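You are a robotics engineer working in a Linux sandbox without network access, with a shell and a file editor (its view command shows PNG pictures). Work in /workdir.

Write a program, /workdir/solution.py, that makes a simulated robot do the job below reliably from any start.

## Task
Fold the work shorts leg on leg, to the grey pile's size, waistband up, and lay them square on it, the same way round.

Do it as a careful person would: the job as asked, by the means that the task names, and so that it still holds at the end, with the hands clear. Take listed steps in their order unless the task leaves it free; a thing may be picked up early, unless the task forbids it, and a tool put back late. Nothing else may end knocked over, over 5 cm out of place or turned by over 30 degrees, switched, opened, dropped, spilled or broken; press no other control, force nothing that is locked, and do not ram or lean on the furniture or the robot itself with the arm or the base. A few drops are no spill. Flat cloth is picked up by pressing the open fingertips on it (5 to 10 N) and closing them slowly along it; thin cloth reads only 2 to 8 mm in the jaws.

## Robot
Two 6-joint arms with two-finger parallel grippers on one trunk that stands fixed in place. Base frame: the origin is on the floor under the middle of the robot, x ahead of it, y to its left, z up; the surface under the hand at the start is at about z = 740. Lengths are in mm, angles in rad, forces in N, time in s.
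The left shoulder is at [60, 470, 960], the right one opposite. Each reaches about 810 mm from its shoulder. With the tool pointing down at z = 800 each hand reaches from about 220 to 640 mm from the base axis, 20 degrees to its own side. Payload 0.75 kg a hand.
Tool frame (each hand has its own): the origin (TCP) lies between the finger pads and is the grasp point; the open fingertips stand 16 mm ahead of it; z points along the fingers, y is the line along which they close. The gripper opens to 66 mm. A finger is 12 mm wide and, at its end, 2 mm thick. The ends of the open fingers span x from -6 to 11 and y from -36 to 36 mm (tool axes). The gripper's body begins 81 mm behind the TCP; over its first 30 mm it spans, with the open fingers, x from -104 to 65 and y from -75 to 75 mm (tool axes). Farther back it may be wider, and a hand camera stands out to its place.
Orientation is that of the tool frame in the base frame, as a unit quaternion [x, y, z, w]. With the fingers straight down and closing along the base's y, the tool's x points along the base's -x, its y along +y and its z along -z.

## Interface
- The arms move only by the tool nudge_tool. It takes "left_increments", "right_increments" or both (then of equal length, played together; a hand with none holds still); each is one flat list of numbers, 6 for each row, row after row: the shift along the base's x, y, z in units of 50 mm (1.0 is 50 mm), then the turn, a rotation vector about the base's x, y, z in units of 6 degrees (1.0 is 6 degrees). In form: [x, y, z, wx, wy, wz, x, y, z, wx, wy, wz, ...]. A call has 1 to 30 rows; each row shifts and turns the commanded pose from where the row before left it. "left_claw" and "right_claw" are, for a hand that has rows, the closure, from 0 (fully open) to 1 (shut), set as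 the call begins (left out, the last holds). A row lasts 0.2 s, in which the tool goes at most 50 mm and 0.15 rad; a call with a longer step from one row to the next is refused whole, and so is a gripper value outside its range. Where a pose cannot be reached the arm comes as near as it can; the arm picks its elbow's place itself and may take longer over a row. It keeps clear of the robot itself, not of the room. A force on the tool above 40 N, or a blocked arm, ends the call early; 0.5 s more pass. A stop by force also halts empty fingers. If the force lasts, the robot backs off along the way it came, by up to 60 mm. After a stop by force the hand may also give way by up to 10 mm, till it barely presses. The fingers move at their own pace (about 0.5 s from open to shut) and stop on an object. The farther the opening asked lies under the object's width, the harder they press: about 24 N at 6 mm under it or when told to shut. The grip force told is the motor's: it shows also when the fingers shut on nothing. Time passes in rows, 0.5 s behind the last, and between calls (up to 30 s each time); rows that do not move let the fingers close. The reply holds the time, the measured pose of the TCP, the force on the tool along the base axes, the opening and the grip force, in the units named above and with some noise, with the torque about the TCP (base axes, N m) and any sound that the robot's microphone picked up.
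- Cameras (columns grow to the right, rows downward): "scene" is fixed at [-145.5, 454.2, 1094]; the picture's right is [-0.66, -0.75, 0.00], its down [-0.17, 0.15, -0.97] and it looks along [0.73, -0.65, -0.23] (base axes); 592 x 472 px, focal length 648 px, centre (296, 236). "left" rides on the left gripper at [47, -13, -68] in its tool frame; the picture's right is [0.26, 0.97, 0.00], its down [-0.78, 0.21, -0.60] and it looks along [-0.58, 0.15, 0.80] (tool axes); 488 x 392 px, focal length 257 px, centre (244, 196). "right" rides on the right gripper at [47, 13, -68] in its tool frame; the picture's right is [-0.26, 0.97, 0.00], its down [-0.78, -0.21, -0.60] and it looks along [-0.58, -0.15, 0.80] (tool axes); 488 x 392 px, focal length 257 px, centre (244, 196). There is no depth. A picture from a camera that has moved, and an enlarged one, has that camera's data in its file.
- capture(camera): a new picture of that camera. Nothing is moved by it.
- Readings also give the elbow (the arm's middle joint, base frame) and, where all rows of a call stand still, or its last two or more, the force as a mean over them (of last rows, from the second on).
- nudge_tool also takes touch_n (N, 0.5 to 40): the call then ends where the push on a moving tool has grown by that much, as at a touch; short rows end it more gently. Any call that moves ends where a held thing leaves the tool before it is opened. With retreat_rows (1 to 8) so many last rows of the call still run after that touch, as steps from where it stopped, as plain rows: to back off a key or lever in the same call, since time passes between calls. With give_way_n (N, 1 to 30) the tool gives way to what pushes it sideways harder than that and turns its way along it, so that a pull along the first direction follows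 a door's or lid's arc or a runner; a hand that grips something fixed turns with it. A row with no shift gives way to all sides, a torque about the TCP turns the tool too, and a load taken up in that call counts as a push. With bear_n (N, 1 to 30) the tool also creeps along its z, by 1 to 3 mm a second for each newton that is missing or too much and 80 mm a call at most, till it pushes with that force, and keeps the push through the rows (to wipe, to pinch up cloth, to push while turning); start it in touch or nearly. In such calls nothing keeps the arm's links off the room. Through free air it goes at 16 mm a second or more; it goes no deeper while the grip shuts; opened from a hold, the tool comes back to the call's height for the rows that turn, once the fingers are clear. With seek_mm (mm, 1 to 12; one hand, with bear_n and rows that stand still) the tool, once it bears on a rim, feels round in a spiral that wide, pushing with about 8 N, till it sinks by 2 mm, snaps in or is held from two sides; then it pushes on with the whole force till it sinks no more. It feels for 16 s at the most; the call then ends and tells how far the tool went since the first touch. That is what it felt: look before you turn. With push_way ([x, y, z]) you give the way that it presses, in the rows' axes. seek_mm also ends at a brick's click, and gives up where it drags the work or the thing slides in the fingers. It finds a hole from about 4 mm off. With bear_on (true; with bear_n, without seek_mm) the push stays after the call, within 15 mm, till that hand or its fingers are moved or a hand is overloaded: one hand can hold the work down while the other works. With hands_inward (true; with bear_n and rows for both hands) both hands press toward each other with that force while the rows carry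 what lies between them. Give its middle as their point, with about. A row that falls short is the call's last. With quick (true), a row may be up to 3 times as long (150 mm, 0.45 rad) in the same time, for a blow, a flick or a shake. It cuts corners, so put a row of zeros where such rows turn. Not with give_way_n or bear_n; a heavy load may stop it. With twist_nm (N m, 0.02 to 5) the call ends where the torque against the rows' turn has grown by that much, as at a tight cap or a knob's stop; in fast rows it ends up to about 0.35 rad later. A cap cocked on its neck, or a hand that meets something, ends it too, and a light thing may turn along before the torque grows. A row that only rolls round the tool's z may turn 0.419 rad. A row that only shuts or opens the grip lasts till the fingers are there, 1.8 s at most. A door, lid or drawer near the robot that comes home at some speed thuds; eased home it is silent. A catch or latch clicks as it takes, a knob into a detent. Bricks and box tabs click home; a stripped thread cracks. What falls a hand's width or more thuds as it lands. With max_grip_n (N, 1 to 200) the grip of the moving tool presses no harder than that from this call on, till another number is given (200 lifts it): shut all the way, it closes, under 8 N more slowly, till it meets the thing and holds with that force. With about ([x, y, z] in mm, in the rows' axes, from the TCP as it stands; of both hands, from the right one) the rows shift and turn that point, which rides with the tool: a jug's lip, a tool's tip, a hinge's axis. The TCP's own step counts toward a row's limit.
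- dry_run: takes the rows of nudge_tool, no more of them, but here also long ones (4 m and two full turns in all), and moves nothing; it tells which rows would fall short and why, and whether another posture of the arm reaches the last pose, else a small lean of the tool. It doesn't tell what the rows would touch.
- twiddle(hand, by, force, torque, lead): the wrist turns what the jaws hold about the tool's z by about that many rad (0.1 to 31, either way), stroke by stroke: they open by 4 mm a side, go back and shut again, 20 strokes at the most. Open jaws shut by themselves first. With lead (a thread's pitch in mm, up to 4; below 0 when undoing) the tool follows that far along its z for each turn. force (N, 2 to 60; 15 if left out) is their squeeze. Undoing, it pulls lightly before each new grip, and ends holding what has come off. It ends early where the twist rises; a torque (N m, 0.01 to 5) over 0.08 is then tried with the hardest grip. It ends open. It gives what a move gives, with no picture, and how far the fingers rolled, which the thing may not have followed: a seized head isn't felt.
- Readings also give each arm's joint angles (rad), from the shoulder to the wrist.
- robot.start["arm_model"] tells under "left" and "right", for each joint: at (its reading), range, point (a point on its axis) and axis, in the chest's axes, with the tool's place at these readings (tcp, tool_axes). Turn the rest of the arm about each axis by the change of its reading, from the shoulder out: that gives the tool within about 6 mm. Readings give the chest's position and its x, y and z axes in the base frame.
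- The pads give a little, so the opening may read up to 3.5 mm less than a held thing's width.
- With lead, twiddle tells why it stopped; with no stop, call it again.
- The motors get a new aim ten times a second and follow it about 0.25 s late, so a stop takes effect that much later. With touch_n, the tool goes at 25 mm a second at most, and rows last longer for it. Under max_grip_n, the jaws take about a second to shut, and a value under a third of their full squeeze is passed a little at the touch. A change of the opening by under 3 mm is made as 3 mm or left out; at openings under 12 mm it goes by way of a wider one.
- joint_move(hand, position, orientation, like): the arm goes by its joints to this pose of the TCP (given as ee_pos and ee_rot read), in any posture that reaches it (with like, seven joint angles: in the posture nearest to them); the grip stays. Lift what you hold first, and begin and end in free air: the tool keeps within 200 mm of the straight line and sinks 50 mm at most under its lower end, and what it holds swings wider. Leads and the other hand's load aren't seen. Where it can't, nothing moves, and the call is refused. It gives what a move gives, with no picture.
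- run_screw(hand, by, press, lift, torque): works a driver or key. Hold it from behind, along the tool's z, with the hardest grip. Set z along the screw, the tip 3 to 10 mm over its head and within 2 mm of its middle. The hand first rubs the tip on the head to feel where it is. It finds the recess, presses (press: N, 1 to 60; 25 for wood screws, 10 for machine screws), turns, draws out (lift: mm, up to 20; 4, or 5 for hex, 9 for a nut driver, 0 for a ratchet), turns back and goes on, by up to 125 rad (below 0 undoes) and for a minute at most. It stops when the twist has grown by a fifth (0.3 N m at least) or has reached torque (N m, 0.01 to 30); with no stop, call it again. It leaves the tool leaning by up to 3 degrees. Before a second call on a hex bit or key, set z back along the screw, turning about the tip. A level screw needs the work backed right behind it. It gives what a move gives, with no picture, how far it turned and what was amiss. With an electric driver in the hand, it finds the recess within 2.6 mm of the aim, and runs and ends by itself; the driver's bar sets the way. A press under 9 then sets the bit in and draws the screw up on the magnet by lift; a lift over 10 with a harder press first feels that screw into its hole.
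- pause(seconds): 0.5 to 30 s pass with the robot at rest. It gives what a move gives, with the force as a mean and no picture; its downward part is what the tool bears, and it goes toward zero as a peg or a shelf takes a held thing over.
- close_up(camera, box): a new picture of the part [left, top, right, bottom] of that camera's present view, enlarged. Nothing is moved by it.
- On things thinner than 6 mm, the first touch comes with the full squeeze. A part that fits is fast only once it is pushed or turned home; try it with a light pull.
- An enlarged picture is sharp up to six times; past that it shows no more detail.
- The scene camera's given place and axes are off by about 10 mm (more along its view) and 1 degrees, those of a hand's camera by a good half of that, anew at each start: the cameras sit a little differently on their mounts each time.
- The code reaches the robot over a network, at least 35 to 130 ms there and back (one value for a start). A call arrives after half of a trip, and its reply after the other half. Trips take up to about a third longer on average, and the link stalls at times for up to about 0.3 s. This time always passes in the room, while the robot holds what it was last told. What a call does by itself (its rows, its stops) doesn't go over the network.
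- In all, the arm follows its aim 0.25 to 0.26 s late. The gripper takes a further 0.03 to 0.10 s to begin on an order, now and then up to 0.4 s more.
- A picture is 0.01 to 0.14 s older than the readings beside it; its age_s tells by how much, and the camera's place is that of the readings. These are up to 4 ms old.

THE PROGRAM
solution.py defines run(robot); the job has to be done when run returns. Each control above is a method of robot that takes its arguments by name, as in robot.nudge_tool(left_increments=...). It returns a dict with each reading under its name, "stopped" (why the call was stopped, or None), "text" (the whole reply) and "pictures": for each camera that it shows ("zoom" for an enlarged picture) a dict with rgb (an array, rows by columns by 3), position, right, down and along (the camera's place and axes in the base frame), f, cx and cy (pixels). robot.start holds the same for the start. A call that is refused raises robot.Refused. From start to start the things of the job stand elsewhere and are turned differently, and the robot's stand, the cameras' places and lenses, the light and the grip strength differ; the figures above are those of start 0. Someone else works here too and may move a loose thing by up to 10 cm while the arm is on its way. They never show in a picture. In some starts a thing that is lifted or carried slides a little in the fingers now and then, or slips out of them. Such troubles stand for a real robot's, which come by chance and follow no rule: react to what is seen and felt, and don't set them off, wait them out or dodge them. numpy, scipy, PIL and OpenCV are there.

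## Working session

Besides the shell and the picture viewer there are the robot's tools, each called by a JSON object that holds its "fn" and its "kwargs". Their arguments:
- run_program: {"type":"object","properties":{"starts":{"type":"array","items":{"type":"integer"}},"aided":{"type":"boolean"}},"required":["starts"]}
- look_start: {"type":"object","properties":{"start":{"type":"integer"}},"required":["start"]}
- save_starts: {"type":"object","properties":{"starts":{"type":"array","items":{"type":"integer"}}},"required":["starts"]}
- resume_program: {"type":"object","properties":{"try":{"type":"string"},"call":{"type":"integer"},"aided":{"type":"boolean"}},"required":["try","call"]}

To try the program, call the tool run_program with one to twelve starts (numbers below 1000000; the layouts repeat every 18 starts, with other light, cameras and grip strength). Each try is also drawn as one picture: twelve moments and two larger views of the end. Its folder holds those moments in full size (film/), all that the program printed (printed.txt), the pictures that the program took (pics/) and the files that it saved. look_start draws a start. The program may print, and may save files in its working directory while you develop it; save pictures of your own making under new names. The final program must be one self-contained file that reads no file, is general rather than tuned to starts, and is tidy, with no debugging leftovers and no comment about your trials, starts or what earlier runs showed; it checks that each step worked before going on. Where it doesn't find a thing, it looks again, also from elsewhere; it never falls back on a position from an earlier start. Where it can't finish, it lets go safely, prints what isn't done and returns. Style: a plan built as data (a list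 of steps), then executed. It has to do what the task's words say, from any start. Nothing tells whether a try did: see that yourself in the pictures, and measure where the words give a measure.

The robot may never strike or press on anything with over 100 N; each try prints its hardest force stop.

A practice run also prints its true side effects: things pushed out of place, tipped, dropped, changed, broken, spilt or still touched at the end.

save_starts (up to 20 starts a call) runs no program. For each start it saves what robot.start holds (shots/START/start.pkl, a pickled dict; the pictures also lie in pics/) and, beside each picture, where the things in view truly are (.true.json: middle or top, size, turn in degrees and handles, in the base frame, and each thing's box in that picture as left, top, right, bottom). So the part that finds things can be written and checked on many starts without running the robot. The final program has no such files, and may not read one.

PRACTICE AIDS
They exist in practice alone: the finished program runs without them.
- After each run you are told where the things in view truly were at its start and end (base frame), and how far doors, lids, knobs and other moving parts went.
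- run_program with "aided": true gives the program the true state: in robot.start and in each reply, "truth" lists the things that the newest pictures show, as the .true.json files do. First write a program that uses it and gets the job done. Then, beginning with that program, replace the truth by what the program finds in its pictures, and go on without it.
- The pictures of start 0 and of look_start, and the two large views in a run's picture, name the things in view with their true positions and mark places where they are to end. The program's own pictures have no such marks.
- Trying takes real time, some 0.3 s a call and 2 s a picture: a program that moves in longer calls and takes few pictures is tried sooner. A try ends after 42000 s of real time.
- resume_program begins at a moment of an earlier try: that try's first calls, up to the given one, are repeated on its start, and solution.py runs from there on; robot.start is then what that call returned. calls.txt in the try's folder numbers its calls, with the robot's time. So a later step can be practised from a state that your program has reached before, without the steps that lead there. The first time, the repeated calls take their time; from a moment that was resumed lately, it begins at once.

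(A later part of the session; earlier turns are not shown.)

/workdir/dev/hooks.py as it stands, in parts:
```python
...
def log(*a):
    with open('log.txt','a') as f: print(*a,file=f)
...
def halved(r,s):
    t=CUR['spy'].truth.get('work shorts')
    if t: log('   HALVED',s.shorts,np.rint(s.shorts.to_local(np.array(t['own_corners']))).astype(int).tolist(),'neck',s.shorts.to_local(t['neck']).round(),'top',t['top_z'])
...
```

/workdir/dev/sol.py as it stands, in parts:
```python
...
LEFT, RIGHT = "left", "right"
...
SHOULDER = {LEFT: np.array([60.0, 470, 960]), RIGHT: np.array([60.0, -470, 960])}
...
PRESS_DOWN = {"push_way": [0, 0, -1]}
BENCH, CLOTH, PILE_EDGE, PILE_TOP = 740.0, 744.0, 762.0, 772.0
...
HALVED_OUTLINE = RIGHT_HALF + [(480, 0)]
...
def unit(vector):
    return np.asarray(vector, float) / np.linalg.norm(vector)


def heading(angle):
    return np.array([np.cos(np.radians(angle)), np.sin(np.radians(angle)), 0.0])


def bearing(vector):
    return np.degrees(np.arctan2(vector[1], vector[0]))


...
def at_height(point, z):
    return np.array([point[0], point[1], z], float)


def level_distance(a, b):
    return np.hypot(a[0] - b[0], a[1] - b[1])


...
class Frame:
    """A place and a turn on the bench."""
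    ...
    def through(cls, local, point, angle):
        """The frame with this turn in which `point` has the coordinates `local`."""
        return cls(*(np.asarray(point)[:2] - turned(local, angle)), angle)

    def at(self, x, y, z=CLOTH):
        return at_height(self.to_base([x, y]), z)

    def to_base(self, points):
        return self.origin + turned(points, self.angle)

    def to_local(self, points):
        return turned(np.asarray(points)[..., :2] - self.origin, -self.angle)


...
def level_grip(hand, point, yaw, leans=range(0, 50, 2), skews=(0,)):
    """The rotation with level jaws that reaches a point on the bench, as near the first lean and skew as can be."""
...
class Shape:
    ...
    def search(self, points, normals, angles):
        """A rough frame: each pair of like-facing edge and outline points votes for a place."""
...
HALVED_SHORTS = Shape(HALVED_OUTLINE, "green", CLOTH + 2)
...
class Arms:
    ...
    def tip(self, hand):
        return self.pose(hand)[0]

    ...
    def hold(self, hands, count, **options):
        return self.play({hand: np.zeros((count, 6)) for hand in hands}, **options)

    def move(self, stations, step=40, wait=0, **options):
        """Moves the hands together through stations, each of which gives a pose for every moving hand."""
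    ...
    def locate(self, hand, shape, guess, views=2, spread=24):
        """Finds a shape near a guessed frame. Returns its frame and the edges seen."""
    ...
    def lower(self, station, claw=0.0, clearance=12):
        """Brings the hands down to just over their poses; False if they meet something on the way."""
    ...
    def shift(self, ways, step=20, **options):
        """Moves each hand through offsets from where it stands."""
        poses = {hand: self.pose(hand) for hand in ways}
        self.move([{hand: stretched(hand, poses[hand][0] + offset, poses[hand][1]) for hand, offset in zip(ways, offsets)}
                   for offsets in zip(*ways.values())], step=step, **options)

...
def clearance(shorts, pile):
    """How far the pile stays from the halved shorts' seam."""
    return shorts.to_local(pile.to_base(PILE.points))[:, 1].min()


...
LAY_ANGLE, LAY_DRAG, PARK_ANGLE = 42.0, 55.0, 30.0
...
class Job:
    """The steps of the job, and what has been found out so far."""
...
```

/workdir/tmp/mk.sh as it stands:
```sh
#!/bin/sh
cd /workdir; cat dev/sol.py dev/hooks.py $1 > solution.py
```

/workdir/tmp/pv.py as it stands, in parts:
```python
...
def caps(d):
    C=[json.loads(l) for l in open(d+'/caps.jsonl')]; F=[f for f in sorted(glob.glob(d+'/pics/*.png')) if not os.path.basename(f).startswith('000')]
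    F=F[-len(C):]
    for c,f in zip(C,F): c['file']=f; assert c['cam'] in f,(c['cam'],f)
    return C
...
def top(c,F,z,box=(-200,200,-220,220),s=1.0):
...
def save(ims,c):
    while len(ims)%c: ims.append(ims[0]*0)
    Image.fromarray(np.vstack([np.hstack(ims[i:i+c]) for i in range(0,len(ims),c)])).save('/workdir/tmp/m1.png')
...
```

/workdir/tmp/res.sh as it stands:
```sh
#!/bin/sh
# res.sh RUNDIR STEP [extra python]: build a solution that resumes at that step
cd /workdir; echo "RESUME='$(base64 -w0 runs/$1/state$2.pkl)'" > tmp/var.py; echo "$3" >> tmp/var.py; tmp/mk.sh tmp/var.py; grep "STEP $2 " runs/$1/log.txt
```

```bash
cd /workdir && sed -n '/STEP 7/,/STEP 8/p' runs/036_start39/log.txt | cut -c1-260; echo;  sed -n '/STEP 7/,/STEP 10/p' runs/036_start44/log.txt | cut -c1-330
```

```text
STEP 7 fetch_pile after call 99
#100 t=139 j  r [ 331.9 -399.2  994.8] F=[4. 1. 1.] w=65.9 g=0.1 
#101 t=140 j  l [ 350.2  534.  1039.2] F=[-2. -2. -1.] w=65.9 g=0.0 
   fit grey 690 (355,543,-5.6) 0.63
#103 t=142 j  l [303.8 537.4 987.4] F=[4. 0. 0.] w=65.9 g=0.1 
   fit grey 1533 (355,543,-5.6) 1.0
   LOCATED grey (355,543,-5.6) guess (355,540,-4.9)
   TRUTH  [[429, -390, 754], [413, -360, 741], [781, -67, 741], [786, -66, 768]] neck [682.0, 97.0, 755.0] top 771.0 open 0.49 piles [(353.0, 539.0, -4.0), (348.0, 545.0, -7.0)]
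#105 t=145 j  l [343.5 723.2 843.2] F=[-2. -2.  1.] w=65.9 g=0.0 
#106 t=146 n left_claw=0.0 l [350.  729.1 790.2] F=[ 1. -1.  2.] w=65.9 g=0.0 
#107 t=147 n  l [345.7 728.2 750.7] F=[ 0. -1.  1.] w=65.9 g=0.2 
   settled l want [347.6 727.7 752. ] err [-1.9  0.5 -1.3] [ 0.  -0.1 -0. ]
   lowered True
#109 t=149 n bear_n=2 l [345.5 728.3 743.5] F=[-0.  0.  2.] w=65.9 g=0.1 
#110 t=155 n bear_n=2 l [317.3 499.8 742.6] F=[1. 3. 4.] w=65.9 g=0.0 
#111 t=156 n  l [312.9 514.6 854.1] F=[ 0. -1. -3.] w=65.9 g=0.1 
   PUSH (355,543,-5.6) (360,338,6.5) [-29. -25. -20. -16. -11.]
#112 t=159 j  l [ 267.8  372.  1041. ] F=[ 1.  1. -1.] w=65.9 g=0.0 
   fit grey 525 (354,342,7.7) 0.7
   LOCATED grey (354,342,7.7) guess (360,338,6.5)
   TRUTH  [[429, -390, 754], [413, -360, 741], [781, -67, 741], [786, -66, 768]] neck [682.0, 97.0, 755.0] top 771.0 open 0.49 piles [(355.0, 340.0, 10.0), (348.0, 343.0, 7.0)]
#114 t=162 j  l [323.2 520.7 846.7] F=[1. 0. 2.] w=65.9 g=0.1 
#115 t=163 n left_claw=0.0 l [322.5 523.7 790.6] F=[0. 1. 2.] w=65.9 g=0.0 
#116 t=164 n  l [323.3 522.5 749.5] F=[ 0. -0.  3.] w=65.9 g=0.1 
   settled l want [323.9 522.5 752. ] err [-0.6 -0.1 -2.5] [-0.1  0.2 -0.1]
   lowered True
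#118 t=167 n bear_n=2 l [323.3 522.1 744.3] F=[-0.  0.  1.] w=65.9 g=0.0 
#119 t=172 n bear_n=2 l [341.3 378.5 743.1] F=[-2.  1.  6.] w=65.9 g=0.0 stopped in row 21 (left hand): the force on the tool passed its limit at 46 N (the readings are from after the stop); the commanded pose is now the measured one
#120 t=174 n bear_n=2 l [360.  296.1 744.8] F=[-2.  3.  2.] w=65.9 g=0.1 
#121 t=176 n  l [337.7 331.1 853.8] F=[ 0. -1. -3.] w=65.9 g=0.1 
   PUSH (354,342,7.7) (389,134,8.0) [-16. -12.  -8.  -4.  -0.   4.   8.  12.  16.]
#122 t=178 j  l [ 344.   303.7 1004.2] F=[-3. -1.  0.] w=65.9 g=0.1 
   fit grey 908 (387,140,10.1) 0.73
   LOCATED grey (387,140,10.1) guess (389,134,8.0)
   TRUTH  [[429, -390, 754], [413, -360, 741], [781, -67, 741], [786, -66, 768]] neck [682.0, 97.0, 755.0] top 771.0 open 0.49 piles [(389.0, 138.0, 11.0), (382.0, 141.0, 9.0)]
STEP 8 pinch_fold_line after call 123

STEP 7 fetch_pile after call 95
#96 t=142 j  r [ 331.1 -397.6  995. ] F=[3. 1. 0.] w=66.0 g=0.1 
#97 t=144 j  l [ 290.5  480.1 1038.8] F=[-2. -1. -1.] w=66.0 g=0.1 
   fit grey 676 (338,493,1.6) 0.65
#99 t=146 j  l [ 347.9  490.8 1038.7] F=[2. 1. 2.] w=66.0 g=0.1 
   fit grey 1152 (338,493,2.3) 1.0
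   LOCATED grey (338,493,2.3) guess (340,491,2.9)
   TRUTH  [[410, -387, 754], [400, -342, 741], [776, -71, 742], [774, -78, 770]] neck [676.0, 87.0, 760.0] top 774.0 open 0.47 piles [(341.0, 487.0, 3.0), (334.0, 493.0, 1.0)]
#101 t=150 j  l [310.2 671.  843.5] F=[-2. -2. -0.] w=66.0 g=0.1 
#102 t=151 n left_claw=0.0 l [313.4 679.1 788.9] F=[0. 1. 2.] w=66.0 g=0.1 
#103 t=152 n  l [311.7 675.5 751.4] F=[0. 0. 1.] w=66.0 g=0.1 
   settled l want [312.4 675.  752. ] err [-0.7  0.5 -0.6] [-0.2  0.2  0.1]
   lowered True
#105 t=154 n bear_n=2 l [311.8 675.5 745.2] F=[ 0. -1.  1.] w=66.0 g=0.1 
#106 t=159 n bear_n=2 l [315.2 470.9 742.8] F=[2. 3. 1.] w=66.0 g=0.0 
#107 t=161 n  l [308.2 483.1 852.3] F=[ 1. -0. -2.] w=66.0 g=0.1 
   PUSH (338,493,2.3) (359,313,9.5) [-22. -18. -13.  -9.  -5.]
#108 t=164 j  l [ 352.3  313.4 1031.8] F=[ 0. -0. -3.] w=66.0 g=0.0 
   fit grey 523 (358,320,10.9) 0.62
   LOCATED grey (358,320,10.9) guess (359,313,9.5)
   TRUTH  [[410, -387, 754], [400, -342, 741], [776, -71, 742], [774, -78, 770]] neck [676.0, 87.0, 760.0] top 774.0 open 0.47 piles [(356.0, 315.0, 11.0), (351.0, 315.0, 9.0)]
#110 t=167 j  l [323.3 498.6 847.1] F=[-0. -0.  2.] w=66.0 g=0.1 
#111 t=168 n left_claw=0.0 l [322.2 500.1 788. ] F=[1. 1. 1.] w=66.0 g=0.1 
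#112 t=169 n  l [322.8 500.3 751.8] F=[ 1. -0.  2.] w=66.0 g=0.0 
   settled l want [323.3 499.7 752. ] err [-0.5  0.6 -0.2] [-0.1  0.2  0.2]
   lowered True
#114 t=172 n bear_n=2 l [322.3 499.1 746.6] F=[-1.  1.  2.] w=66.0 g=0.1 
#115 t=175 n bear_n=2 l [346.7 403.1 742.7] F=[ 1. -3.  3.] w=66.0 g=0.0 stopped in row 12 (left hand): the force on the tool passed its limit at 40 N (the readings are from after the stop); the commanded pose is now the measured one
#116 t=178 n bear_n=2 l [365.8 304.  742.5] F=[-2.  4.  6.] w=66.0 g=0.6 
#117 t=180 n  l [340.5 341.1 847.5] F=[-0.  0. -2.] w=66.0 g=0.1 
   PUSH (358,320,10.9) (389,134,8.0) [4. 4. 5. 5. 5. 5. 6. 6. 6.]
#118 t=182 j  l [ 343.3  303.9 1004.4] F=[-3.  0.  0.] w=66.0 g=0.0 
   fit grey 879 (388,152,10.9) 0.74
   LOCATED grey (388,152,10.9) guess (389,134,8.0)
   TRUTH  [[410, -387, 754], [400, -342, 741], [776, -71, 742], [774, -78, 770]] neck [676.0, 87.0, 760.0] top 774.0 open 0.47 piles [(385.0, 147.0, 11.0), (382.0, 147.0, 10.0)]
STEP 8 pinch_fold_line after call 119
#120 t=184 j  l [329.5 468.1 995.6] F=[ 3. -0.  1.] w=66.0 g=0.1 
#121 t=186 j  r [ 559.9 -152.8 1032.3] F=[-3. -2. -1.] w=66.0 g=0.1 
   fit green 806 (277,-139,29.0) 0.72
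#123 t=190 j  r [ 459.1 -327.4 1047.3] F=[-6.  0. -2.] w=66.0 g=0.2 
   fit green 1257 (285,-129,28.5) 0.76
   LOCATED green (285,-129,28.5) guess (287,-125,27.3)
   TRUTH  [[410, -387, 754], [400, -342, 741], [776, -71, 742], [774, -78, 770]] neck [676.0, 87.0, 760.0] top 774.0 open 0.47 piles [(385.0, 147.0, 11.0), (382.0, 147.0, 10.0)]
#125 t=192 j  r [ 570.7 -254.   846.6] F=[-6. -1.  1.] w=66.0 g=0.0 
#126 t=194 j  l [476.4 -76.5 842.2] F=[-4.  4.  0.] w=66.0 g=0.0 
#127 t=195 n left_claw=0.0 l [481.9 -80.6 795.2] F=[-4.  5.  1.] w=66.0 g=0.1 r [ 574.2 -251.1  795.5] F=[-7. -1.  2.] w=66.0 g=0.0 
#128 t=196 n  l [483.  -80.7 764.3] F=[0. 1. 2.] w=66.0 g=0.1 r [ 574.4 -250.6  763.4] F=[-1. -0.  1.] w=66.0 g=0.1 
#129 t=197 n  l [482.3 -80.  759.5] F=[-2.  3.  2.] w=66.0 g=0.1 r [ 573.3 -250.6  756.4] F=[-8. -1.  2.] w=66.0 g=0.0 
#130 t=198 n  r [ 573.2 -250.6  756.2] F=[-1. -1.  0.] w=66.0 g=0.1 
#131 t=199 n  r [ 575.4 -250.1  759.9] F=[-6. -2.  1.] w=66.0 g=0.0 
   settled r want [ 574.6 -250.6  760. ] err [ 0.8  0.5 -0.1] [-0.   0.2  0. ] l want [481.9 -79.9 760. ] err [ 0.4  0.  -0.8] [-0.4 -0.1  0.3]
   lowered True
#134 t=202 n bear_n=18 l [489.1 -88.2 748.5] F=[-3.  3. 17.] w=66.0 g=0.5 r [ 581.2 -247.7  748.2] F=[-7. -3. 18.] w=66.0 g=0.1 
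#135 t=206 n left_claw=1,bear_n=18,max_grip_n=19 l [489.2 -93.5 748.6] F=[-3.  2. 19.] w=7.1 g=23.8 r [ 584.2 -244.5  748.5] F=[-3. -0. 19.] w=11.6 g=17.9 
#136 t=207 n left_claw=1,max_grip_n=18 l [489.2 -93.6 748.6] F=[-4.  4. 19.] w=7.5 g=18.2 r [ 584.4 -244.4  748.5] F=[-2. -1. 18.] w=11.6 g=18.0 
#137 t=208 n left_claw=1,max_grip_n=200 l [489.1 -93.7 748.6] F=[-4.  4. 19.] w=6.8 g=33.4 r [ 584.6 -244.   748.7] F=[-5. -1. 19.] w=6.5 g=32.9 
#138 t=210 n  l [481.3 -81.  749.1] F=[ 5. -7.  1.] w=6.8 g=32.8 r [ 572.7 -247.9  757.4] F=[ 8.  2. -3.] w=5.8 g=33.5 
#139 t=211 n  l [485.4 -84.8 772.7] F=[ 2. -1. -4.] w=6.5 g=33.3 r [ 580.4 -243.8  787.1] F=[-0.  1. -3.] w=5.8 g=32.4 
#140 t=212 n left_claw=1,max_grip_n=18 l [486.1 -85.7 775.3] F=[ 0.  0. -3.] w=7.1 g=18.3 r [ 582.2 -243.1  790.9] F=[ 3.  1. -3.] w=6.5 g=18.1 
#141 t=213 n left_claw=1,max_grip_n=200 l [486.  -85.8 776. ] F=[ 1. -2. -3.] w=6.5 g=32.9 r [ 582.7 -243.1  791.2] F=[ 5.  2. -3.] w=5.8 g=33.4 
   TRUTH the fold [[457, -379, 755], [439, -342, 741], [764, -92, 742], [759, -102, 769]] neck [672.0, 68.0, 764.0] top 819.0 open 0.41 piles [(385.0, 147.0, 11.0), (382.0, 147.0, 10.0)]
STEP 9 lay_on_pile after call 142
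#143 t=216 n  l [ 494.2  -96.7 1036.7] F=[ 2. -3. -3.] w=6.5 g=33.5 r [ 587.8 -254.5 1041.1] F=[ 1.  0. -2.] w=5.8 g=33.1 
#144 t=217 n left_claw=1,max_grip_n=18 l [ 493.8  -96.4 1038.3] F=[ 3. -4. -3.] w=7.1 g=18.5 r [ 587.6 -254.7 1044.5] F=[9. 2. 2.] w=6.5 g=18.5 
#145 t=219 n left_claw=1,max_grip_n=200 l [ 494.   -96.9 1041.6] F=[ 1. -1. -4.] w=6.5 g=32.4 r [ 587.7 -254.6 1045. ] F=[ 3.  2. -1.] w=5.8 g=32.6 
#146 t=223 n  l [ 516.2  256.2 1057.8] F=[-6.  2. -5.] w=6.5 g=32.9 r [ 549.3   69.1 1034.2] F=[-6. -4. -2.] w=5.8 g=33.3 
#147 t=224 n  l [ 517.7  258.  1024.5] F=[ 5. -3.  0.] w=6.5 g=32.6 r [ 552.5   70.3 1026.6] F=[-2.  1. -2.] w=5.8 g=33.1 
   settled l want [ 518.5  257.7 1029. ] err [-0.8  0.3 -4.5] [ 0.   0.3 -0.5] r want [ 555.2   67.  1029. ] err [-2.7  3.3 -2.4] [0.  0.3 0.1]
#148 t=226 n  l [ 517.8  258.2 1024. ] F=[ 5. -3.  2.] w=6.5 g=32.5 r [ 552.6   70.2 1029. ] F=[-2.  0. -1.] w=5.8 g=33.2 
   TRUTH the shorts [[550, 34, 836], [573, 54, 832], [546, 122, 774], [592, 112, 799]] neck [550.0, 299.0, 784.0] top 1056.0 open 0.09 piles [(385.0, 147.0, 11.0), (382.0, 147.0, 10.0)]
   INPILE the shorts corners [[129, -134], [191, -112], [191, 118], [102, 110]] own [[140, -142], [167, -127], [153, -55], [197, -74]] neck [191, 118] top 1056.0
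#151 t=227 n  l [ 512.1  251.9 1006.9] F=[-5.  1. -5.] w=6.5 g=32.9 r [538.1  79.2 906.7] F=[-2. -1.  0.] w=5.8 g=33.2 stopped in row 4 (right hand): the force on the tool passed its limit at 40 N (the readings are from after the stop); the commanded pose is now the measured one
#152 t=234 n  l [292.8 246.5 821.9] F=[ 2. -3.  1.] w=6.5 g=33.0 r [328.   58.5 803.1] F=[ 2.  7. -2.] w=5.8 g=33.4 
#153 t=235 n  l [271.  245.9 803.6] F=[ 2. -4.  1.] w=6.5 g=33.1 r [307.7  57.1 796.3] F=[ 2.  7. -2.] w=5.8 g=33.4 
#154 t=236 n  l [268.7 246.5 789.8] F=[-0. -4.  7.] w=6.8 g=33.3 r [305.3  57.5 795.6] F=[ 1.  4. -0.] w=5.8 g=32.7 
#155 t=237 n  r [304.8  57.5 795.7] F=[-0.  0.  1.] w=5.8 g=32.7 
#156 t=237 n  r [304.5  58.4 792.3] F=[-2. -2.  5.] w=5.8 g=33.3 
   settled l want [268.8 248.4 790. ] err [-0.3 -1.9 -0.6] [-0.3 -0.5 -0.4] r want [305.4  57.6 790. ] err [-0.9  0.8  2.3] [ 0.2  0.2 -0.3]
#157 t=238 n left_claw=0.7 l [268.  249.8 786.9] F=[-0. -0.  1.] w=19.7 g=0.3 r [305.4  55.9 787.3] F=[-2. -2.  1.] w=20.1 g=0.2 
#158 t=241 n  l [239.1 251.  909.3] F=[ 1. -0. -3.] w=19.7 g=0.0 r [282.   46.7 898.8] F=[-1.  0. -3.] w=19.7 g=0.0 
#159 t=242 n left_claw=0 l [239.  250.2 910.3] F=[-0.  0. -2.] w=65.6 g=0.1 r [281.1  47.4 900.6] F=[ 1.  2. -1.] w=65.6 g=0.1 
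#160 t=244 j  r [ 331.1 -399.   995.2] F=[3. 1. 1.] w=65.6 g=0.1 
   TRUTH END [[478, 49, 773], [479, 54, 795], [530, 151, 762], [523, 129, 795]] neck [502.0, 316.0, 800.0] top 801.0 open 0.3 piles [(385.0, 147.0, 11.0), (382.0, 147.0, 10.0)]
   INPILE END corners [[-134, -108], [71, -117], [149, 147], [-137, 149]] own [[73, -114], [75, -109], [143, -24], [132, -44]] neck [147, 144] top 801.0
STEP 10 return_pile after call 161
```

```bash
cd /workdir && grep -n -E "^ *(146|147|148|151|152)\b" runs/036_start44/calls.txt | cut -c1-1500; cat runs/036_start44/printed.txt; python3 - <<'P'
import json
for l in open('/workdir/runs/036_start44/caps.jsonl'):
    c=json.loads(l)
    if c['step']=='lay_on_pile': print(c['n'],c['right_joint angles'],c['left_joint angles'],c['right_ee_pos'],c['right_elbow'])
import glob
for d in sorted(glob.glob('/workdir/runs/036_*')):
  for l in open(d+'/caps.jsonl'):
    c=json.loads(l)
    if c['step']=='lay_on_pile' and c['cam']=='left': print(d[-7:],c['n'],c['right_joint angles'],c['left_joint angles'])
print(json.dumps(json.loads(open('/workdir/runs/036_start36/caps.jsonl').readlines()[-2])['truth'])[:3000])
P
```

```text
146:146 222.9 s nudge_tool
147:147 223.9 s nudge_tool
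148:148 225.7 s nudge_tool
151:151 227.2 s nudge_tool
152:152 233.8 s nudge_tool
149 [0.572, 1.162, 0.0, 0.241, 1.253, 1.079, -1.923] [0.461, 0.581, 0.0, 0.782, -0.066, 1.824, -0.935] [555.4, 48.2, 1036.8] [311.0, -308.0, 1025.1]
150 [0.572, 1.162, 0.0, 0.241, 1.253, 1.079, -1.923] [0.461, 0.581, 0.0, 0.782, -0.066, 1.824, -0.935] [555.4, 48.2, 1036.8] [311.0, -308.0, 1025.1]
161 [0.246, -0.243, 0.0, 2.002, 0.026, 1.414, 0.278] [1.15, -0.18, 0.0, 2.274, -0.435, 1.056, -0.051] [324.7, -398.3, 1009.8] [46.0, -473.0, 1266.0]
start36 149 [0.803, 0.747, 0.0, 0.724, -0.035, 0.852, -1.021] [0.454, 0.579, 0.0, 0.764, -0.023, 1.651, -1.119]
start37 149 [0.787, 0.731, 0.0, 0.745, 0.009, 0.82, -1.049] [0.485, 0.553, 0.0, 0.82, -0.103, 1.632, -1.084]
start38 152 [0.86, 0.728, 0.0, 0.754, -0.18, 0.796, -0.826] [0.454, 0.588, 0.0, 0.77, -0.089, 1.602, -1.229]
start39 153 [0.691, 0.775, 0.0, 0.721, 0.546, 0.777, -1.51] [0.45, 0.586, 0.0, 0.757, 0.012, 1.798, -0.965]
start40 147 [0.871, 0.749, 0.0, 0.754, -0.29, 0.775, -0.552] [0.417, 0.588, 0.0, 0.796, -0.049, 1.412, -1.365]
start43 155 [0.867, 0.721, 0.0, 0.719, -0.248, 0.981, -0.653] [0.49, 0.564, 0.0, 0.813, -0.101, 1.543, -1.253]
start44 150 [0.572, 1.162, 0.0, 0.241, 1.253, 1.079, -1.923] [0.461, 0.581, 0.0, 0.782, -0.066, 1.824, -0.935]
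start48 148 [0.719, 0.756, 0.0, 0.742, 0.394, 0.778, -1.389] [0.438, 0.559, 0.0, 0.796, 0.059, 1.77, -0.96]
start50 154 [0.761, 0.74, 0.0, 0.759, 0.206, 0.75, -1.154] [0.485, 0.56, 0.0, 0.799, -0.119, 1.63, -1.068]
start53 148 [0.853, 0.744, 0.0, 0.763, -0.086, 0.719, -0.93] [0.414, 0.55, 0.0, 0.834, 0.005, 1.578, -1.152]
[{"name": "work shorts", "centre": [393.0, 506.0, 782.0], "corners": [[287.0, 354.0, 799.0], [477.0, 349.0, 774.0], [535.0, 645.0, 782.0], [263.0, 625.0, 791.0]], "top_z": 804.0, "own_corners": [[477.0, 349.0, 774.0], [484.0, 363.0, 791.0], [531.0, 454.0, 773.0], [553.0, 453.0, 788.0]], "lies_open": 0.31, "neck": [535.0, 645.0, 782.0]}, {"name": "folded shorts", "centre": [416.0, 497.0, 764.0], "size": [317.0, 278.0, 16.0], "yaw": -85.0, "tilt": 0, "foot_top_z": [756.0, 772.0]}, {"name": "folded shorts", "centre": [415.0, 493.0, 748.0], "size": [317.0, 278.0, 16.0], "yaw": -85.0, "tilt": 0, "foot_top_z": [740.0, 756.0]}]
```

```bash
cd /workdir && cat > tmp/gv.py <<'P'
"""gv.py STEPS RUNDIR... : right-camera top views in the garment's true frame (hem corner mean / neck), with ideal outline"""
import sys,re; sys.path.insert(0,'/workdir/tmp')
from pv import *
ims=[]
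for d in sys.argv[2:]:
    C=[c for c in caps('runs/'+d) if c['cam']=='right' and c['right_ee_pos'][2]>930]
    H=re.findall(r'HALVED \(([-\d.]+),([-\d.]+),([-\d.]+)\)',open('runs/'+d+'/log.txt').read())
    for st in sys.argv[1].split():
        L=[c for c in C if c['step']==st]; F=Frame(*map(float,H[0 if st=='lay_leg_on_leg' else -1]))
        box=(-30,520,-350,60); s=1.5
        im=top(L[0],F,746,box,s); o=np.array(HALVED_OUTLINE,float)
        cv2.polylines(im,[np.rint(np.c_[(box[3]-o[:,1])/s,(box[1]-o[:,0])/s]).astype('i4')],True,(0,0,255),1); ims.append(im)
save(ims,6)
P
python3 tmp/gv.py "lay_leg_on_leg make_room" 036_start36 036_start37 036_start38 036_start39 036_start40 036_start43 036_start44 036_start48 036_start50 036_start53
```

```text
(no output)
```

View /workdir/tmp/m1.png

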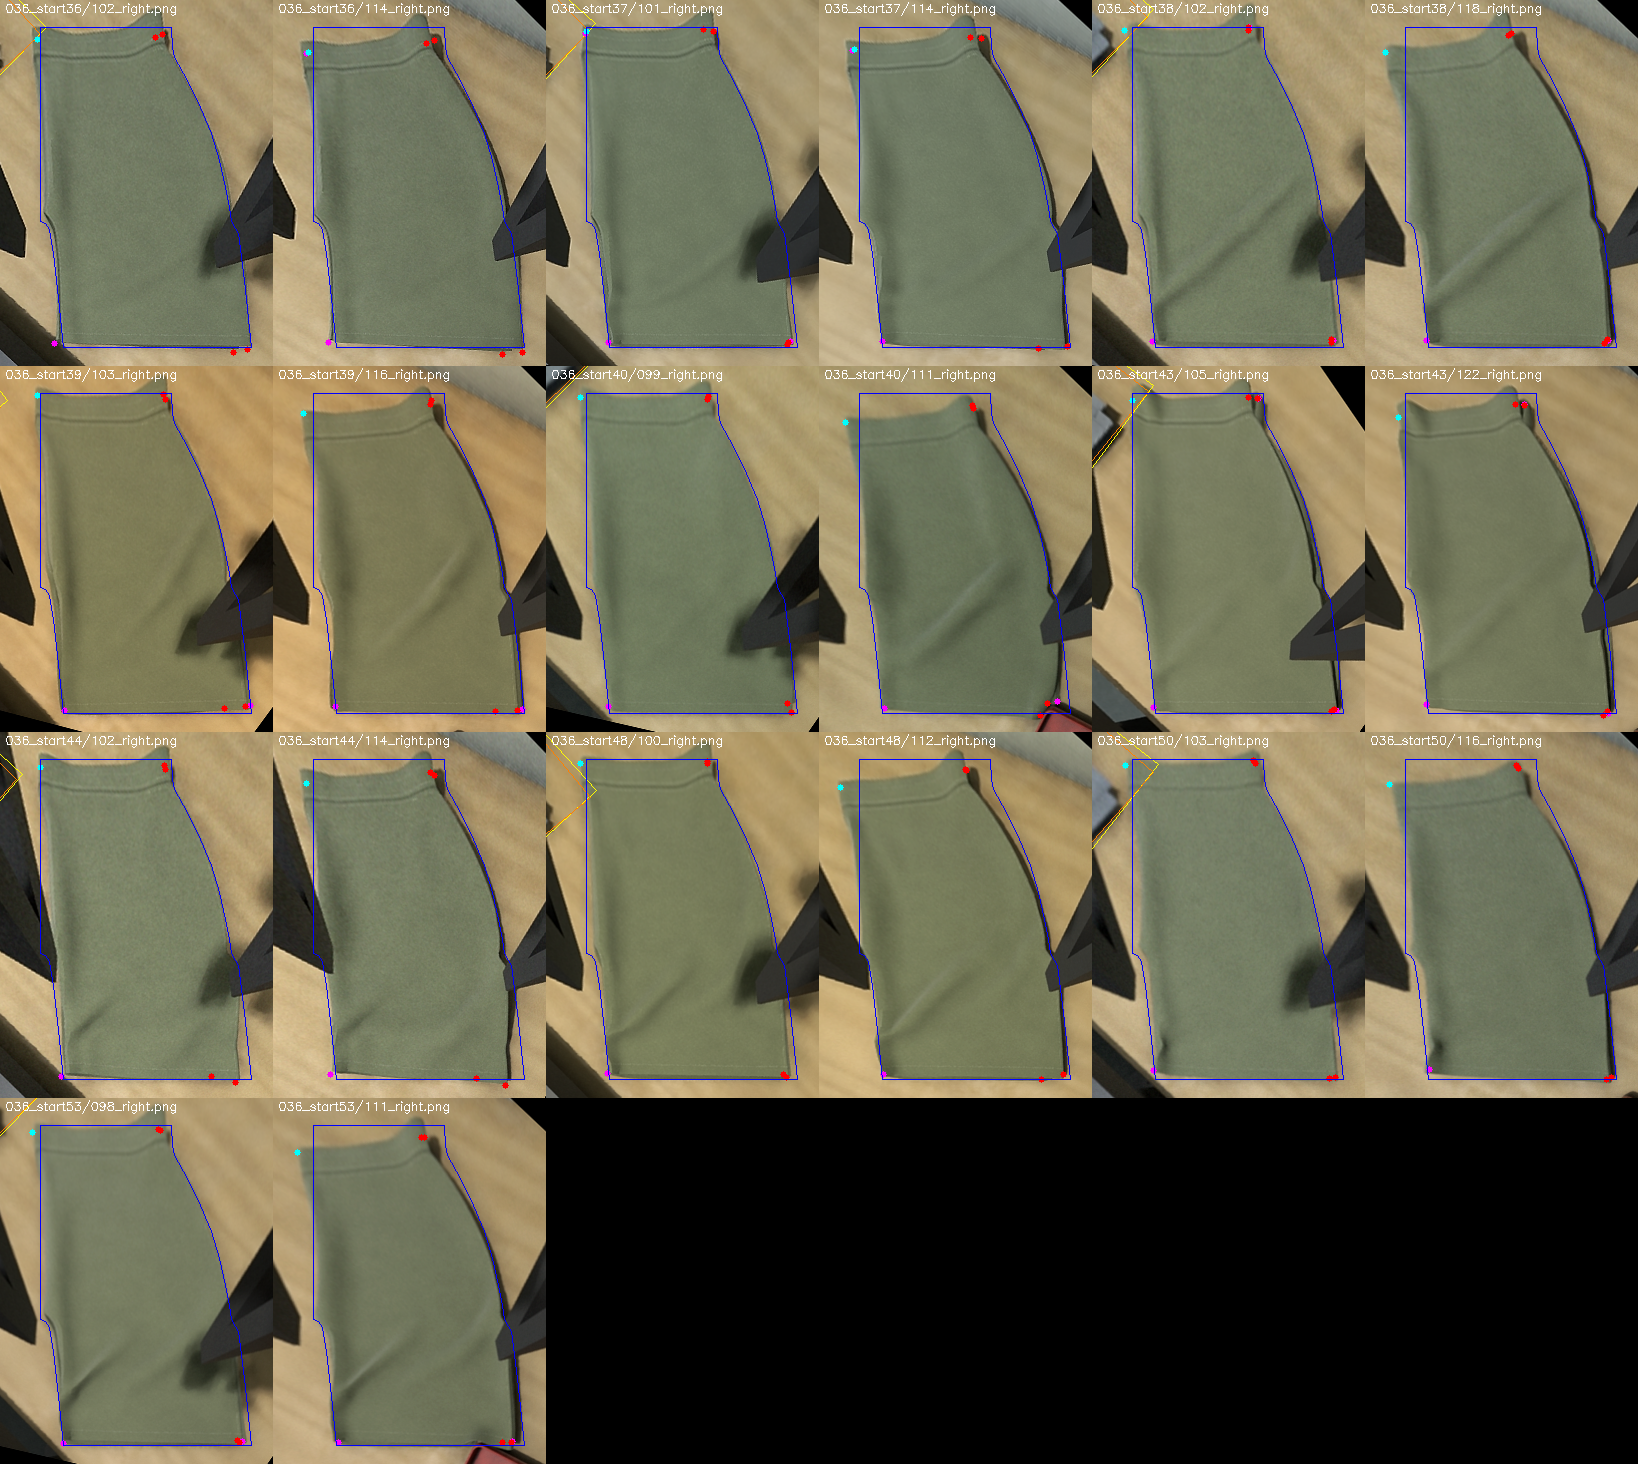

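```bash
cd /workdir && cat > tmp/x3.py <<'P'
"""x3.py RUNDIR...: geometry of second fold from logs"""
import sys,re,ast; sys.path.insert(0,'/workdir/tmp')
from pv import *
np.set_printoptions(precision=0,suppress=True,linewidth=250)
def tips(l): 
    r=re.findall(r' ([lr]) \[([^\]]*)\] F',l); return {a:np.array(b.split(),float) for a,b in r}
def truth(l):
    m=re.search(r'(\[\[.*\]\]) neck (\[.*?\]) top.*piles (\[.*\])',l); return [np.array(ast.literal_eval(g),float) for g in m.groups()]
for d in sys.argv[1:]:
    L=open('runs/'+d+'/log.txt').read().split('\n')
    i8=[i for i,l in enumerate(L) if l.startswith('STEP 8')]; i9=[i for i,l in enumerate(L) if l.startswith('STEP 9')]
    if not i9: continue
    print(d)
    if i8:
        S=L[i8[0]:i9[0]]; loc=[l for l in S if 'LOCATED' in l][0]; F=Frame(*map(float,re.search(r'\(([^)]*)\)',loc).group(1).split(',')))
        oc,nk,pl=truth([l for l in S if 'TRUTH' in l][0]); t=tips([l for l in S if 'max_grip_n=19' in l][0])
        print('  pinch  L',F.to_local(t['l']),'R',F.to_local(t['r']),'neck',F.to_local(nk),'waist',F.to_local(oc[2:]).mean(0),'hem',*F.to_local(oc[:2]),'ang',F.angle)
    S=L[i9[0]:]; k=[i for i,l in enumerate(S) if 'TRUTH the shorts' in l][0]; oc,nk,pl=truth(S[k]); P=Frame(*pl[0]); t=tips([l for l in S[:k] if l.startswith('#')][-1])
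    f=lambda p:np.r_[P.to_local(p),p[2]-772]
    print('  hang   L',f(t['l']),'R',f(t['r']),'neck',f(nk),'waist',f(oc[2]),f(oc[3]),'hem',f(oc[0]),f(oc[1]),'pile',pl[0])
    t=tips([l for l in S if 'claw=0.7' in l][0]); oc,nk,pl=truth([l for l in S if 'TRUTH END' in l][0]); P=Frame(*pl[0])
    print('  laid   L',f(t['l']),'R',f(t['r']),'neck',f(nk),'waist',f(oc[2]),f(oc[3]),'hem',f(oc[0]),f(oc[1]),'pile',pl[0])
P
python3 tmp/x3.py 036_start36 036_start37 036_start39 036_start44 036_start53 036_start48 036_start43 036_start40 036_start50 036_start38; grep -A12 "STEP 6" runs/036_start38/log.txt | cut -c1-150
```

```text
036_start36
  pinch  L [200. -58.] R [ 209. -249.] neck [443.   6.] waist [ 457. -177.] hem [  -8. -313.] [ -12. -284.] ang 27.8
  hang   L [151.  83. 261.] R [ 149. -123.  258.] neck [183. 122.  25.] waist [146. -57.  14.] [188. -72.  16.] hem [ 127. -180.   75.] [ 151. -157.   69.] pile [402. 152.   2.]
  laid   L [-94. 134.  18.] R [-89. -94.  14.] neck [133. 136.  10.] waist [110. -53.   1.] [132. -56.  16.] hem [  48. -152.    2.] [  56. -138.   20.] pile [402. 152.   2.]
036_start37
  pinch  L [212. -56.] R [ 211. -252.] neck [448.   5.] waist [ 464. -177.] hem [  -0. -312.] [  -3. -269.] ang 25.7
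  hang   L [142.  82. 259.] R [ 136. -128.  257.] neck [178. 117.  18.] waist [135. -54.   2.] [181. -77.  11.] hem [ 123. -193.   75.] [ 161. -168.   65.] pile [405. 147.   5.]
  laid   L [-101.  126.   20.] R [-106.  -88.   20.] neck [143. 144.  23.] waist [143. -33.  -3.] [140. -49.  17.] hem [  43. -169.   -3.] [  69. -137.   18.] pile [405. 148.   5.]
036_start39
  pinch  L [201. -61.] R [ 203. -244.] neck [448.  14.] waist [ 465. -178.] hem [   3. -307.] [   2. -273.] ang 26.7
  hang   L [147.  78. 258.] R [ 145. -118.  259.] neck [200. 127.  20.] waist [145. -42.  -7.] [206. -69.  15.] hem [ 114. -165.   74.] [ 161. -144.   64.] pile [389. 138.  11.]
  laid   L [-96. 123.  18.] R [-103.  -80.   15.] neck [149. 146.  32.] waist [155. -21.  -9.] [142. -45.  23.] hem [  59. -154.    0.] [  79. -117.   20.] pile [388. 138.  11.]
036_start44
  pinch  L [196. -66.] R [ 208. -244.] neck [447.   3.] waist [ 457. -186.] hem [ -13. -286.] [  -1. -242.] ang 28.5
  hang   L [152.  84. 252.] R [ 150. -107.  257.] neck [191. 118.  12.] waist [153. -55.   2.] [197. -74.  27.] hem [ 140. -142.   64.] [ 167. -127.   60.] pile [385. 147.  11.]
  laid   L [-95. 123.  15.] R [-96. -74.  15.] neck [147. 144.  28.] waist [143. -24. -10.] [132. -44.  23.] hem [  73. -114.    1.] [  75. -109.   23.] pile [385. 147.  11.]
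036_start53
  pinch  L [196. -63.] R [ 202. -247.] neck [438.  23.] waist [ 460. -166.] hem [   2. -295.] [   1. -281.] ang 26.5
  hang   L [155.  75. 256.] R [ 150. -122.  258.] neck [174. 117.  18.] waist [140. -67.  14.] [183. -77.  19.] hem [  97. -177.   82.] [ 135. -161.   68.] pile [406. 173.  -2.]
  laid   L [-92. 134.  14.] R [-91. -88.  13.] neck [135. 156.   6.] waist [141. -37.  -2.] [147. -37.  22.] hem [  48. -161.    3.] [  75. -133.   14.] pile [406. 173.  -2.]
036_start48
  pinch  L [197. -61.] R [ 203. -248.] neck [438.  24.] waist [ 462. -166.] hem [   4. -307.] [  -2. -274.] ang 23.7
  hang   L [150.  75. 259.] R [ 147. -126.  258.] neck [183. 136.  34.] waist [148. -51.   4.] [207. -57.  18.] hem [ 115. -178.   87.] [ 144. -164.   63.] pile [387. 137.  11.]
  laid   L [-92. 126.  15.] R [-90. -96.  14.] neck [136. 164.  19.] waist [150. -27.  -7.] [142. -28.  35.] hem [  48. -162.    2.] [  83. -127.   18.] pile [387. 137.  11.]
036_start43
  pinch  L [206. -59.] R [ 206. -247.] neck [442.  11.] waist [ 462. -172.] hem [   2. -304.] [  -3. -298.] ang 25.6
  hang   L [153.  72. 261.] R [ 148. -127.  259.] neck [185. 113.  25.] waist [156. -75.   9.] [192. -65.  19.] hem [ 100. -170.   90.] [ 135. -176.   70.] pile [403. 165.  -6.]
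  laid   L [-91. 134.  14.] R [-92. -91.  10.] neck [136. 158.  17.] waist [144. -36.  -2.] [142. -23.  26.] hem [  41. -156.    1.] [  77. -139.    7.] pile [402. 166.  -6.]
036_start40
  pinch  L [202. -56.] R [ 198. -243.] neck [436.  20.] waist [ 459. -172.] hem [  -4. -272.] [  14. -282.] ang 27.1
  hang   L [152.  81. 258.] R [ 155. -117.  256.] neck [197. 128.  23.] waist [148. -45. -10.] [189. -63.  15.] hem [ 135. -168.   70.] [ 165. -160.   78.] pile [434. 202. -16.]
  laid   L [-97. 119.  16.] R [-95. -78.  19.] neck [126. 170.  20.] waist [152. -16.  -4.] [138. -23.  23.] hem [  64. -151.    5.] [  59. -135.   20.] pile [434. 202. -16.]
036_start50
  pinch  L [194. -68.] R [ 207. -248.] neck [445.  19.] waist [ 469. -173.] hem [  -2. -300.] [   0. -308.] ang 26.2
  hang   L [148.  80. 260.] R [ 147. -113.  256.] neck [179. 140.  25.] waist [143. -45.  -4.] [185. -54.  14.] hem [ 102. -150.   76.] [ 128. -148.   68.] pile [405. 153.   2.]
  laid   L [-96. 118.  21.] R [-95. -80.  16.] neck [131. 173.  12.] waist [150. -21.   0.] [141. -23.  18.] hem [  39. -142.    2.] [  68. -125.   13.] pile [405. 153.   2.]
036_start38
  pinch  L [202. -55.] R [ 206. -241.] neck [441.  29.] waist [ 468. -159.] hem [  10. -304.] [   5. -299.] ang 25.7
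  hang   L [149.  74. 258.] R [ 148. -124.  258.] neck [185. 119.  20.] waist [145. -60.   8.] [193. -75.  15.] hem [  89. -183.  104.] [ 121. -163.   67.] pile [409. 178.  -6.]
  laid   L [-98. 120.  15.] R [-95. -88.  17.] neck [114. 177.   7.] waist [131. -18.   1.] [135. -11.  33.] hem [  11. -163.    4.] [  74. -123.   11.] pile [409. 178.  -6.]
STEP 6 make_room after call 83
#84 t=124 j  r [508.8   5.  842.5] F=[-5. -6.  0.] w=65.5 g=0.0 
#85 t=125 n right_claw=0.0 r [515.    7.4 794.5] F=[-4. -5.  1.] w=65.5 g=0.1 
#86 t=126 n  r [518.   10.9 764.8] F=[ 1. -0.  1.] w=65.5 g=0.1 
#87 t=127 n  r [513.9   8.4 756.2] F=[-3. -3.  1.] w=65.5 g=0.0 
#88 t=128 n  r [513.4   6.3 754.3] F=[-3. -3. -0.] w=65.5 g=0.0 
#89 t=128 n  r [515.4   6.7 757.3] F=[-2. -2. -0.] w=65.5 g=0.1 
   settled r want [514.9   8.  759. ] err [ 0.5 -1.3 -1.7] [-0.3  0.2 -0.1]
   lowered True
#91 t=131 n bear_n=9 r [519.3  10.2 749.4] F=[-5. -6. 11.] w=65.5 g=0.1 
#92 t=136 n bear_n=9 r [ 586.5 -152.8  747.1] F=[ 3.  7. 11.] w=65.2 g=0.1 
#93 t=137 n bear_n=9 r [ 597.3 -177.5  747.2] F=[2. 6. 9.] w=65.3 g=0.0 
#94 t=139 n  r [ 591.7 -181.5  844.3] F=[ 3.  2. -1.] w=65.5 g=0.0 
```

```bash
cd /workdir
cat > tmp/x4.py <<'P'
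STOP='make_room'
def look(job,place,tag):
    job.shorts,(p,n)=job.arms.locate(RIGHT,HALVED_SHORTS,place); log('   V',tag); halved(None,job)
def tow(job,contact,place,back=0,force=9):
    arms=job.arms
    start, end = job.shorts.at(*contact, CLOTH + 3), place.at(*contact, CLOTH + 3); way=unit(end-start); far=end+way*back
    path = []
    for s in np.linspace(0, 1, 4):
        point, yaw = start + (far - start) * s, job.shorts.angle + (place.angle - job.shorts.angle) * s
        path.append((point, level_grip(RIGHT, point, yaw, range(10, 60, 2))))
    log('   TOW',contact,start,end)
    arms.lower({RIGHT: path[0]})
    arms.hold([RIGHT], 9, bear_n=force, **PRESS_DOWN); z=arms.tip(RIGHT)[2]
    st=[{RIGHT:(at_height(t,z),r)} for t,r in path[1:]]
    arms.move(st,step=12,wait=2,bear_n=force,**PRESS_DOWN); arms.move(st[-1:],step=12,wait=2,bear_n=force,**PRESS_DOWN)
    last=far
    if back:
        last=arms.tip(RIGHT)+place.left*back
        for _ in range(5):
            arms.move([{RIGHT:(at_height(last,z),path[-1][1])}],step=12,wait=2,bear_n=force,**PRESS_DOWN)
            if level_distance(arms.tip(RIGHT),last)<5: break
    b=-at_height(last-arms.tip(RIGHT),0).clip(-25,25)
    arms.shift({RIGHT:[b+[0,0,18],b+[0,0,128]]},step=25)
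def parking(job):
    places = (Frame.through((190, -243), SHOULDER[RIGHT] + 552 * heading(angle), PARK_ANGLE) for angle in np.arange(36, 0, -0.5))
    return next(place for place in places if clearance(place, job.berth) > 26)
def moved(f,du,dv,da=0): return Frame(*f.to_base([du,dv]),f.angle+da)
P
(cat tmp/x4.py; cat <<'P'
def make_room(job):
    place=parking(job); log('   PLACE',place)
    tow(job,(250,-215),place,back=25); look(job,place,'back25')
    p=moved(job.shorts,0,-25); tow(job,(325,-190),p); look(job,job.shorts,'waist stroke')
Job.make_room=make_room
P
) > tmp/v.py; tmp/res.sh 036_start38 6 "$(cat tmp/v.py)"
```

```text
STEP 6 make_room after call 83
```

{"fn": "resume_program", "kwargs": {"try": "036_start38", "call": 83, "aided": true}}

```text
start 38: the program ran to its end; ended at 157 s after 23 calls; force stops 0; side effects: none; picture: runs/037_start38/film.png
truly, at the start (base frame, mm): work shorts middle [423.0, 0.0, 743.0], its own corners (two of the hem, then the upper outer ends) [[185.0, -317.0, 746.0], [185.0, 317.0, 746.0], [665.0, 198.0, 747.0], [664.0, -195.0, 750.0]], the middle of its top edge [665.0, 0.0, 743.0], 100% lying open; folded shorts middle [434.0, 474.0, 764.0], turned -89.0 degrees; folded shorts middle [427.0, 479.0, 748.0], turned -92.0 degrees
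truly, at the end (base frame, mm): work shorts middle [555.0, -128.0, 746.0], its own corners (two of the hem, then the upper outer ends) [[426.0, -377.0, 766.0], [422.0, -377.0, 742.0], [781.0, -62.0, 741.0], [786.0, -66.0, 775.0]], the middle of its top edge [693.0, 100.0, 756.0], 49% lying open; folded shorts middle [434.0, 474.0, 764.0], turned -89.0 degrees; folded shorts middle [427.0, 479.0, 748.0], turned -92.0 degrees
```

```bash
cd /workdir && cat > tmp/tw.py <<'P'
"""tw.py RUNDIR...: all right overview pictures with the frame located after them"""
import sys,re,ast; sys.path.insert(0,'/workdir/tmp')
from pv import *
ims=[]
for d in sys.argv[1:]:
    C=[c for c in caps('runs/'+d) if c['cam']=='right' and c['right_ee_pos'][2]>930 and c['step'] in ('lay_leg_on_leg','make_room')]
    n=0; done=-1; tag=''
    for l in open('runs/'+d+'/log.txt'):
        if l.startswith('#'): n=int(l.split()[0][1:])
        if l.startswith('   V '): tag=l[5:].strip()
        m=re.search(r'HALVED \(([-\d.]+),([-\d.]+),([-\d.]+)\) (\[\[.*\]\]) neck \[(.*)\]',l)
        if m and n!=done:
            L=[c for c in C if done<c['n']<=n+1]; done=n+1; 
            if not L: continue
            F=Frame(*map(float,m.groups()[:3])); oc=np.array(ast.literal_eval(m.group(4))); nk=np.array(m.group(5).split(),float)
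            print(d,tag,m.groups()[:3],'hem',oc[0],oc[1],'waist',oc[2:].mean(0),'neck',nk,'band angle %.1f'%(bearing(nk-oc[2:].mean(0))-90),'diag %.0f'%np.linalg.norm(nk-oc[0]))
            box=(-30,520,-350,60); s=1.5
            im=top(L[0],F,746,box,s); o=np.array(HALVED_OUTLINE,float)
            cv2.polylines(im,[np.rint(np.c_[(box[3]-o[:,1])/s,(box[1]-o[:,0])/s]).astype('i4')],True,(0,0,255),1); ims.append(im)
save(ims,min(6,len(ims)))
P
python3 tmp/tw.py 036_start38 037_start38; grep -E "TOW|bear|PLACE" runs/037_start38/log.txt | cut -c1-120
```

```text
036_start38  ('185', '-6', '43.2') hem [  10 -298] [   6 -299] waist [ 476.  -174.5] neck [474.  11.] band angle 0.6 diag 557
036_start38  ('276', '-85', '25.6') hem [  11 -304] [   6 -299] waist [ 468. -158.] neck [441.  29.] band angle 8.2 diag 544
037_start38 back25 ('274', '-116', '28.8') hem [  13 -302] [   9 -301] waist [ 472.5 -183.5] neck [467.   7.] band angle 1.7 diag 549
037_start38 waist stroke ('280', '-114', '26.3') hem [  14 -300] [  11 -298] waist [ 473.5 -177. ] neck [465.  10.] band angle 2.6 diag 547
   PLACE (272,-117,30.0)
   TOW (250, -215) [514.9   8.  747. ] [ 596.2 -178.1  747. ]
#5 t=128 n bear_n=9 r [519.4  13.4 749.7] F=[-3. -4. 10.] w=65.5 g=0.1 
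#6 t=134 n bear_n=9 r [ 596.8 -176.1  747.3] F=[ 1.  6. 10.] w=65.2 g=0.0 
#7 t=135 n bear_n=9 r [ 606.2 -201.9  746.9] F=[-3.  3. 10.] w=65.3 g=0.1 
#8 t=137 n bear_n=9 r [ 605.6 -202.4  747. ] F=[ 8.  4. 10.] w=65.4 g=0.0 
#9 t=138 n bear_n=9 r [ 603.1 -199.5  747.3] F=[ 3. -2. 11.] w=65.2 g=0.0 
#10 t=140 n bear_n=9 r [ 593.9 -183.4  747.2] F=[-2. -5.  8.] w=65.3 g=0.1 
   TOW (325, -190) [ 650.1 -126.7  747. ] [ 662.2 -148.6  747. ]
#18 t=150 n bear_n=9 r [ 655.1 -124.3  750.3] F=[-5. -3.  9.] w=65.5 g=0.1 
#19 t=152 n bear_n=9 r [ 654.4 -126.9  750. ] F=[-2.  2.  9.] w=65.5 g=0.1 
#20 t=153 n bear_n=9 r [ 658.8 -136.3  749.7] F=[-0.  5. 11.] w=65.5 g=0.1 
```

View /workdir/tmp/m1.png

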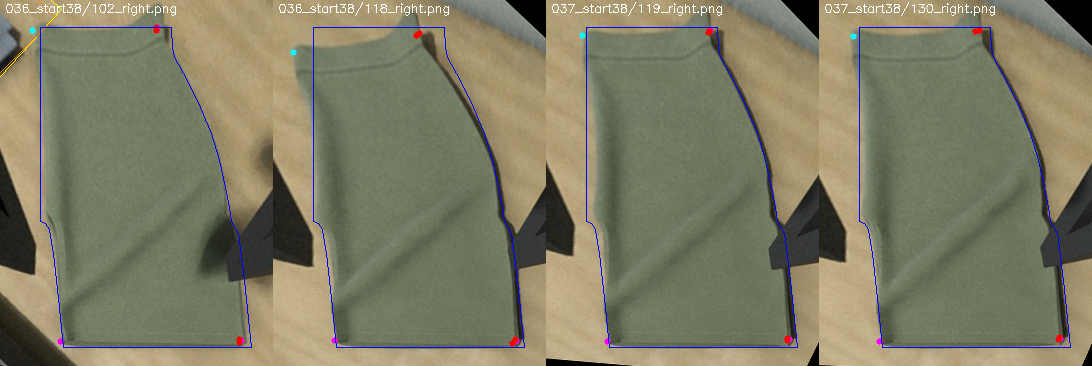

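```bash
cd /workdir
python3 - <<'P'
import sys; sys.path.insert(0,'tmp')
from pv import *
ims=[]
for d in ['036_start38','036_start39','036_start40','036_start42','036_start53','036_start43']:
    C=[c for c in caps('runs/'+d) if c['cam']=='right' and c['right_ee_pos'][2]>930]
    L=[c for c in C if c['step']=='survey'][1:2]+[c for c in C if c['step']=='pinch_fold_line'][-1:]
    for c in L:
        im=top(c,Frame(0,0,0),750,(100,900,-600,100),2.5)
        for x in range(100,900,100): im[int((900-x)/2.5)-1,::4]=255
        for y in range(-500,100,100): im[::4,int((100-y)/2.5)]=255
        ims.append(im)
save(ims,6)
P
```

```text
(no output)
```

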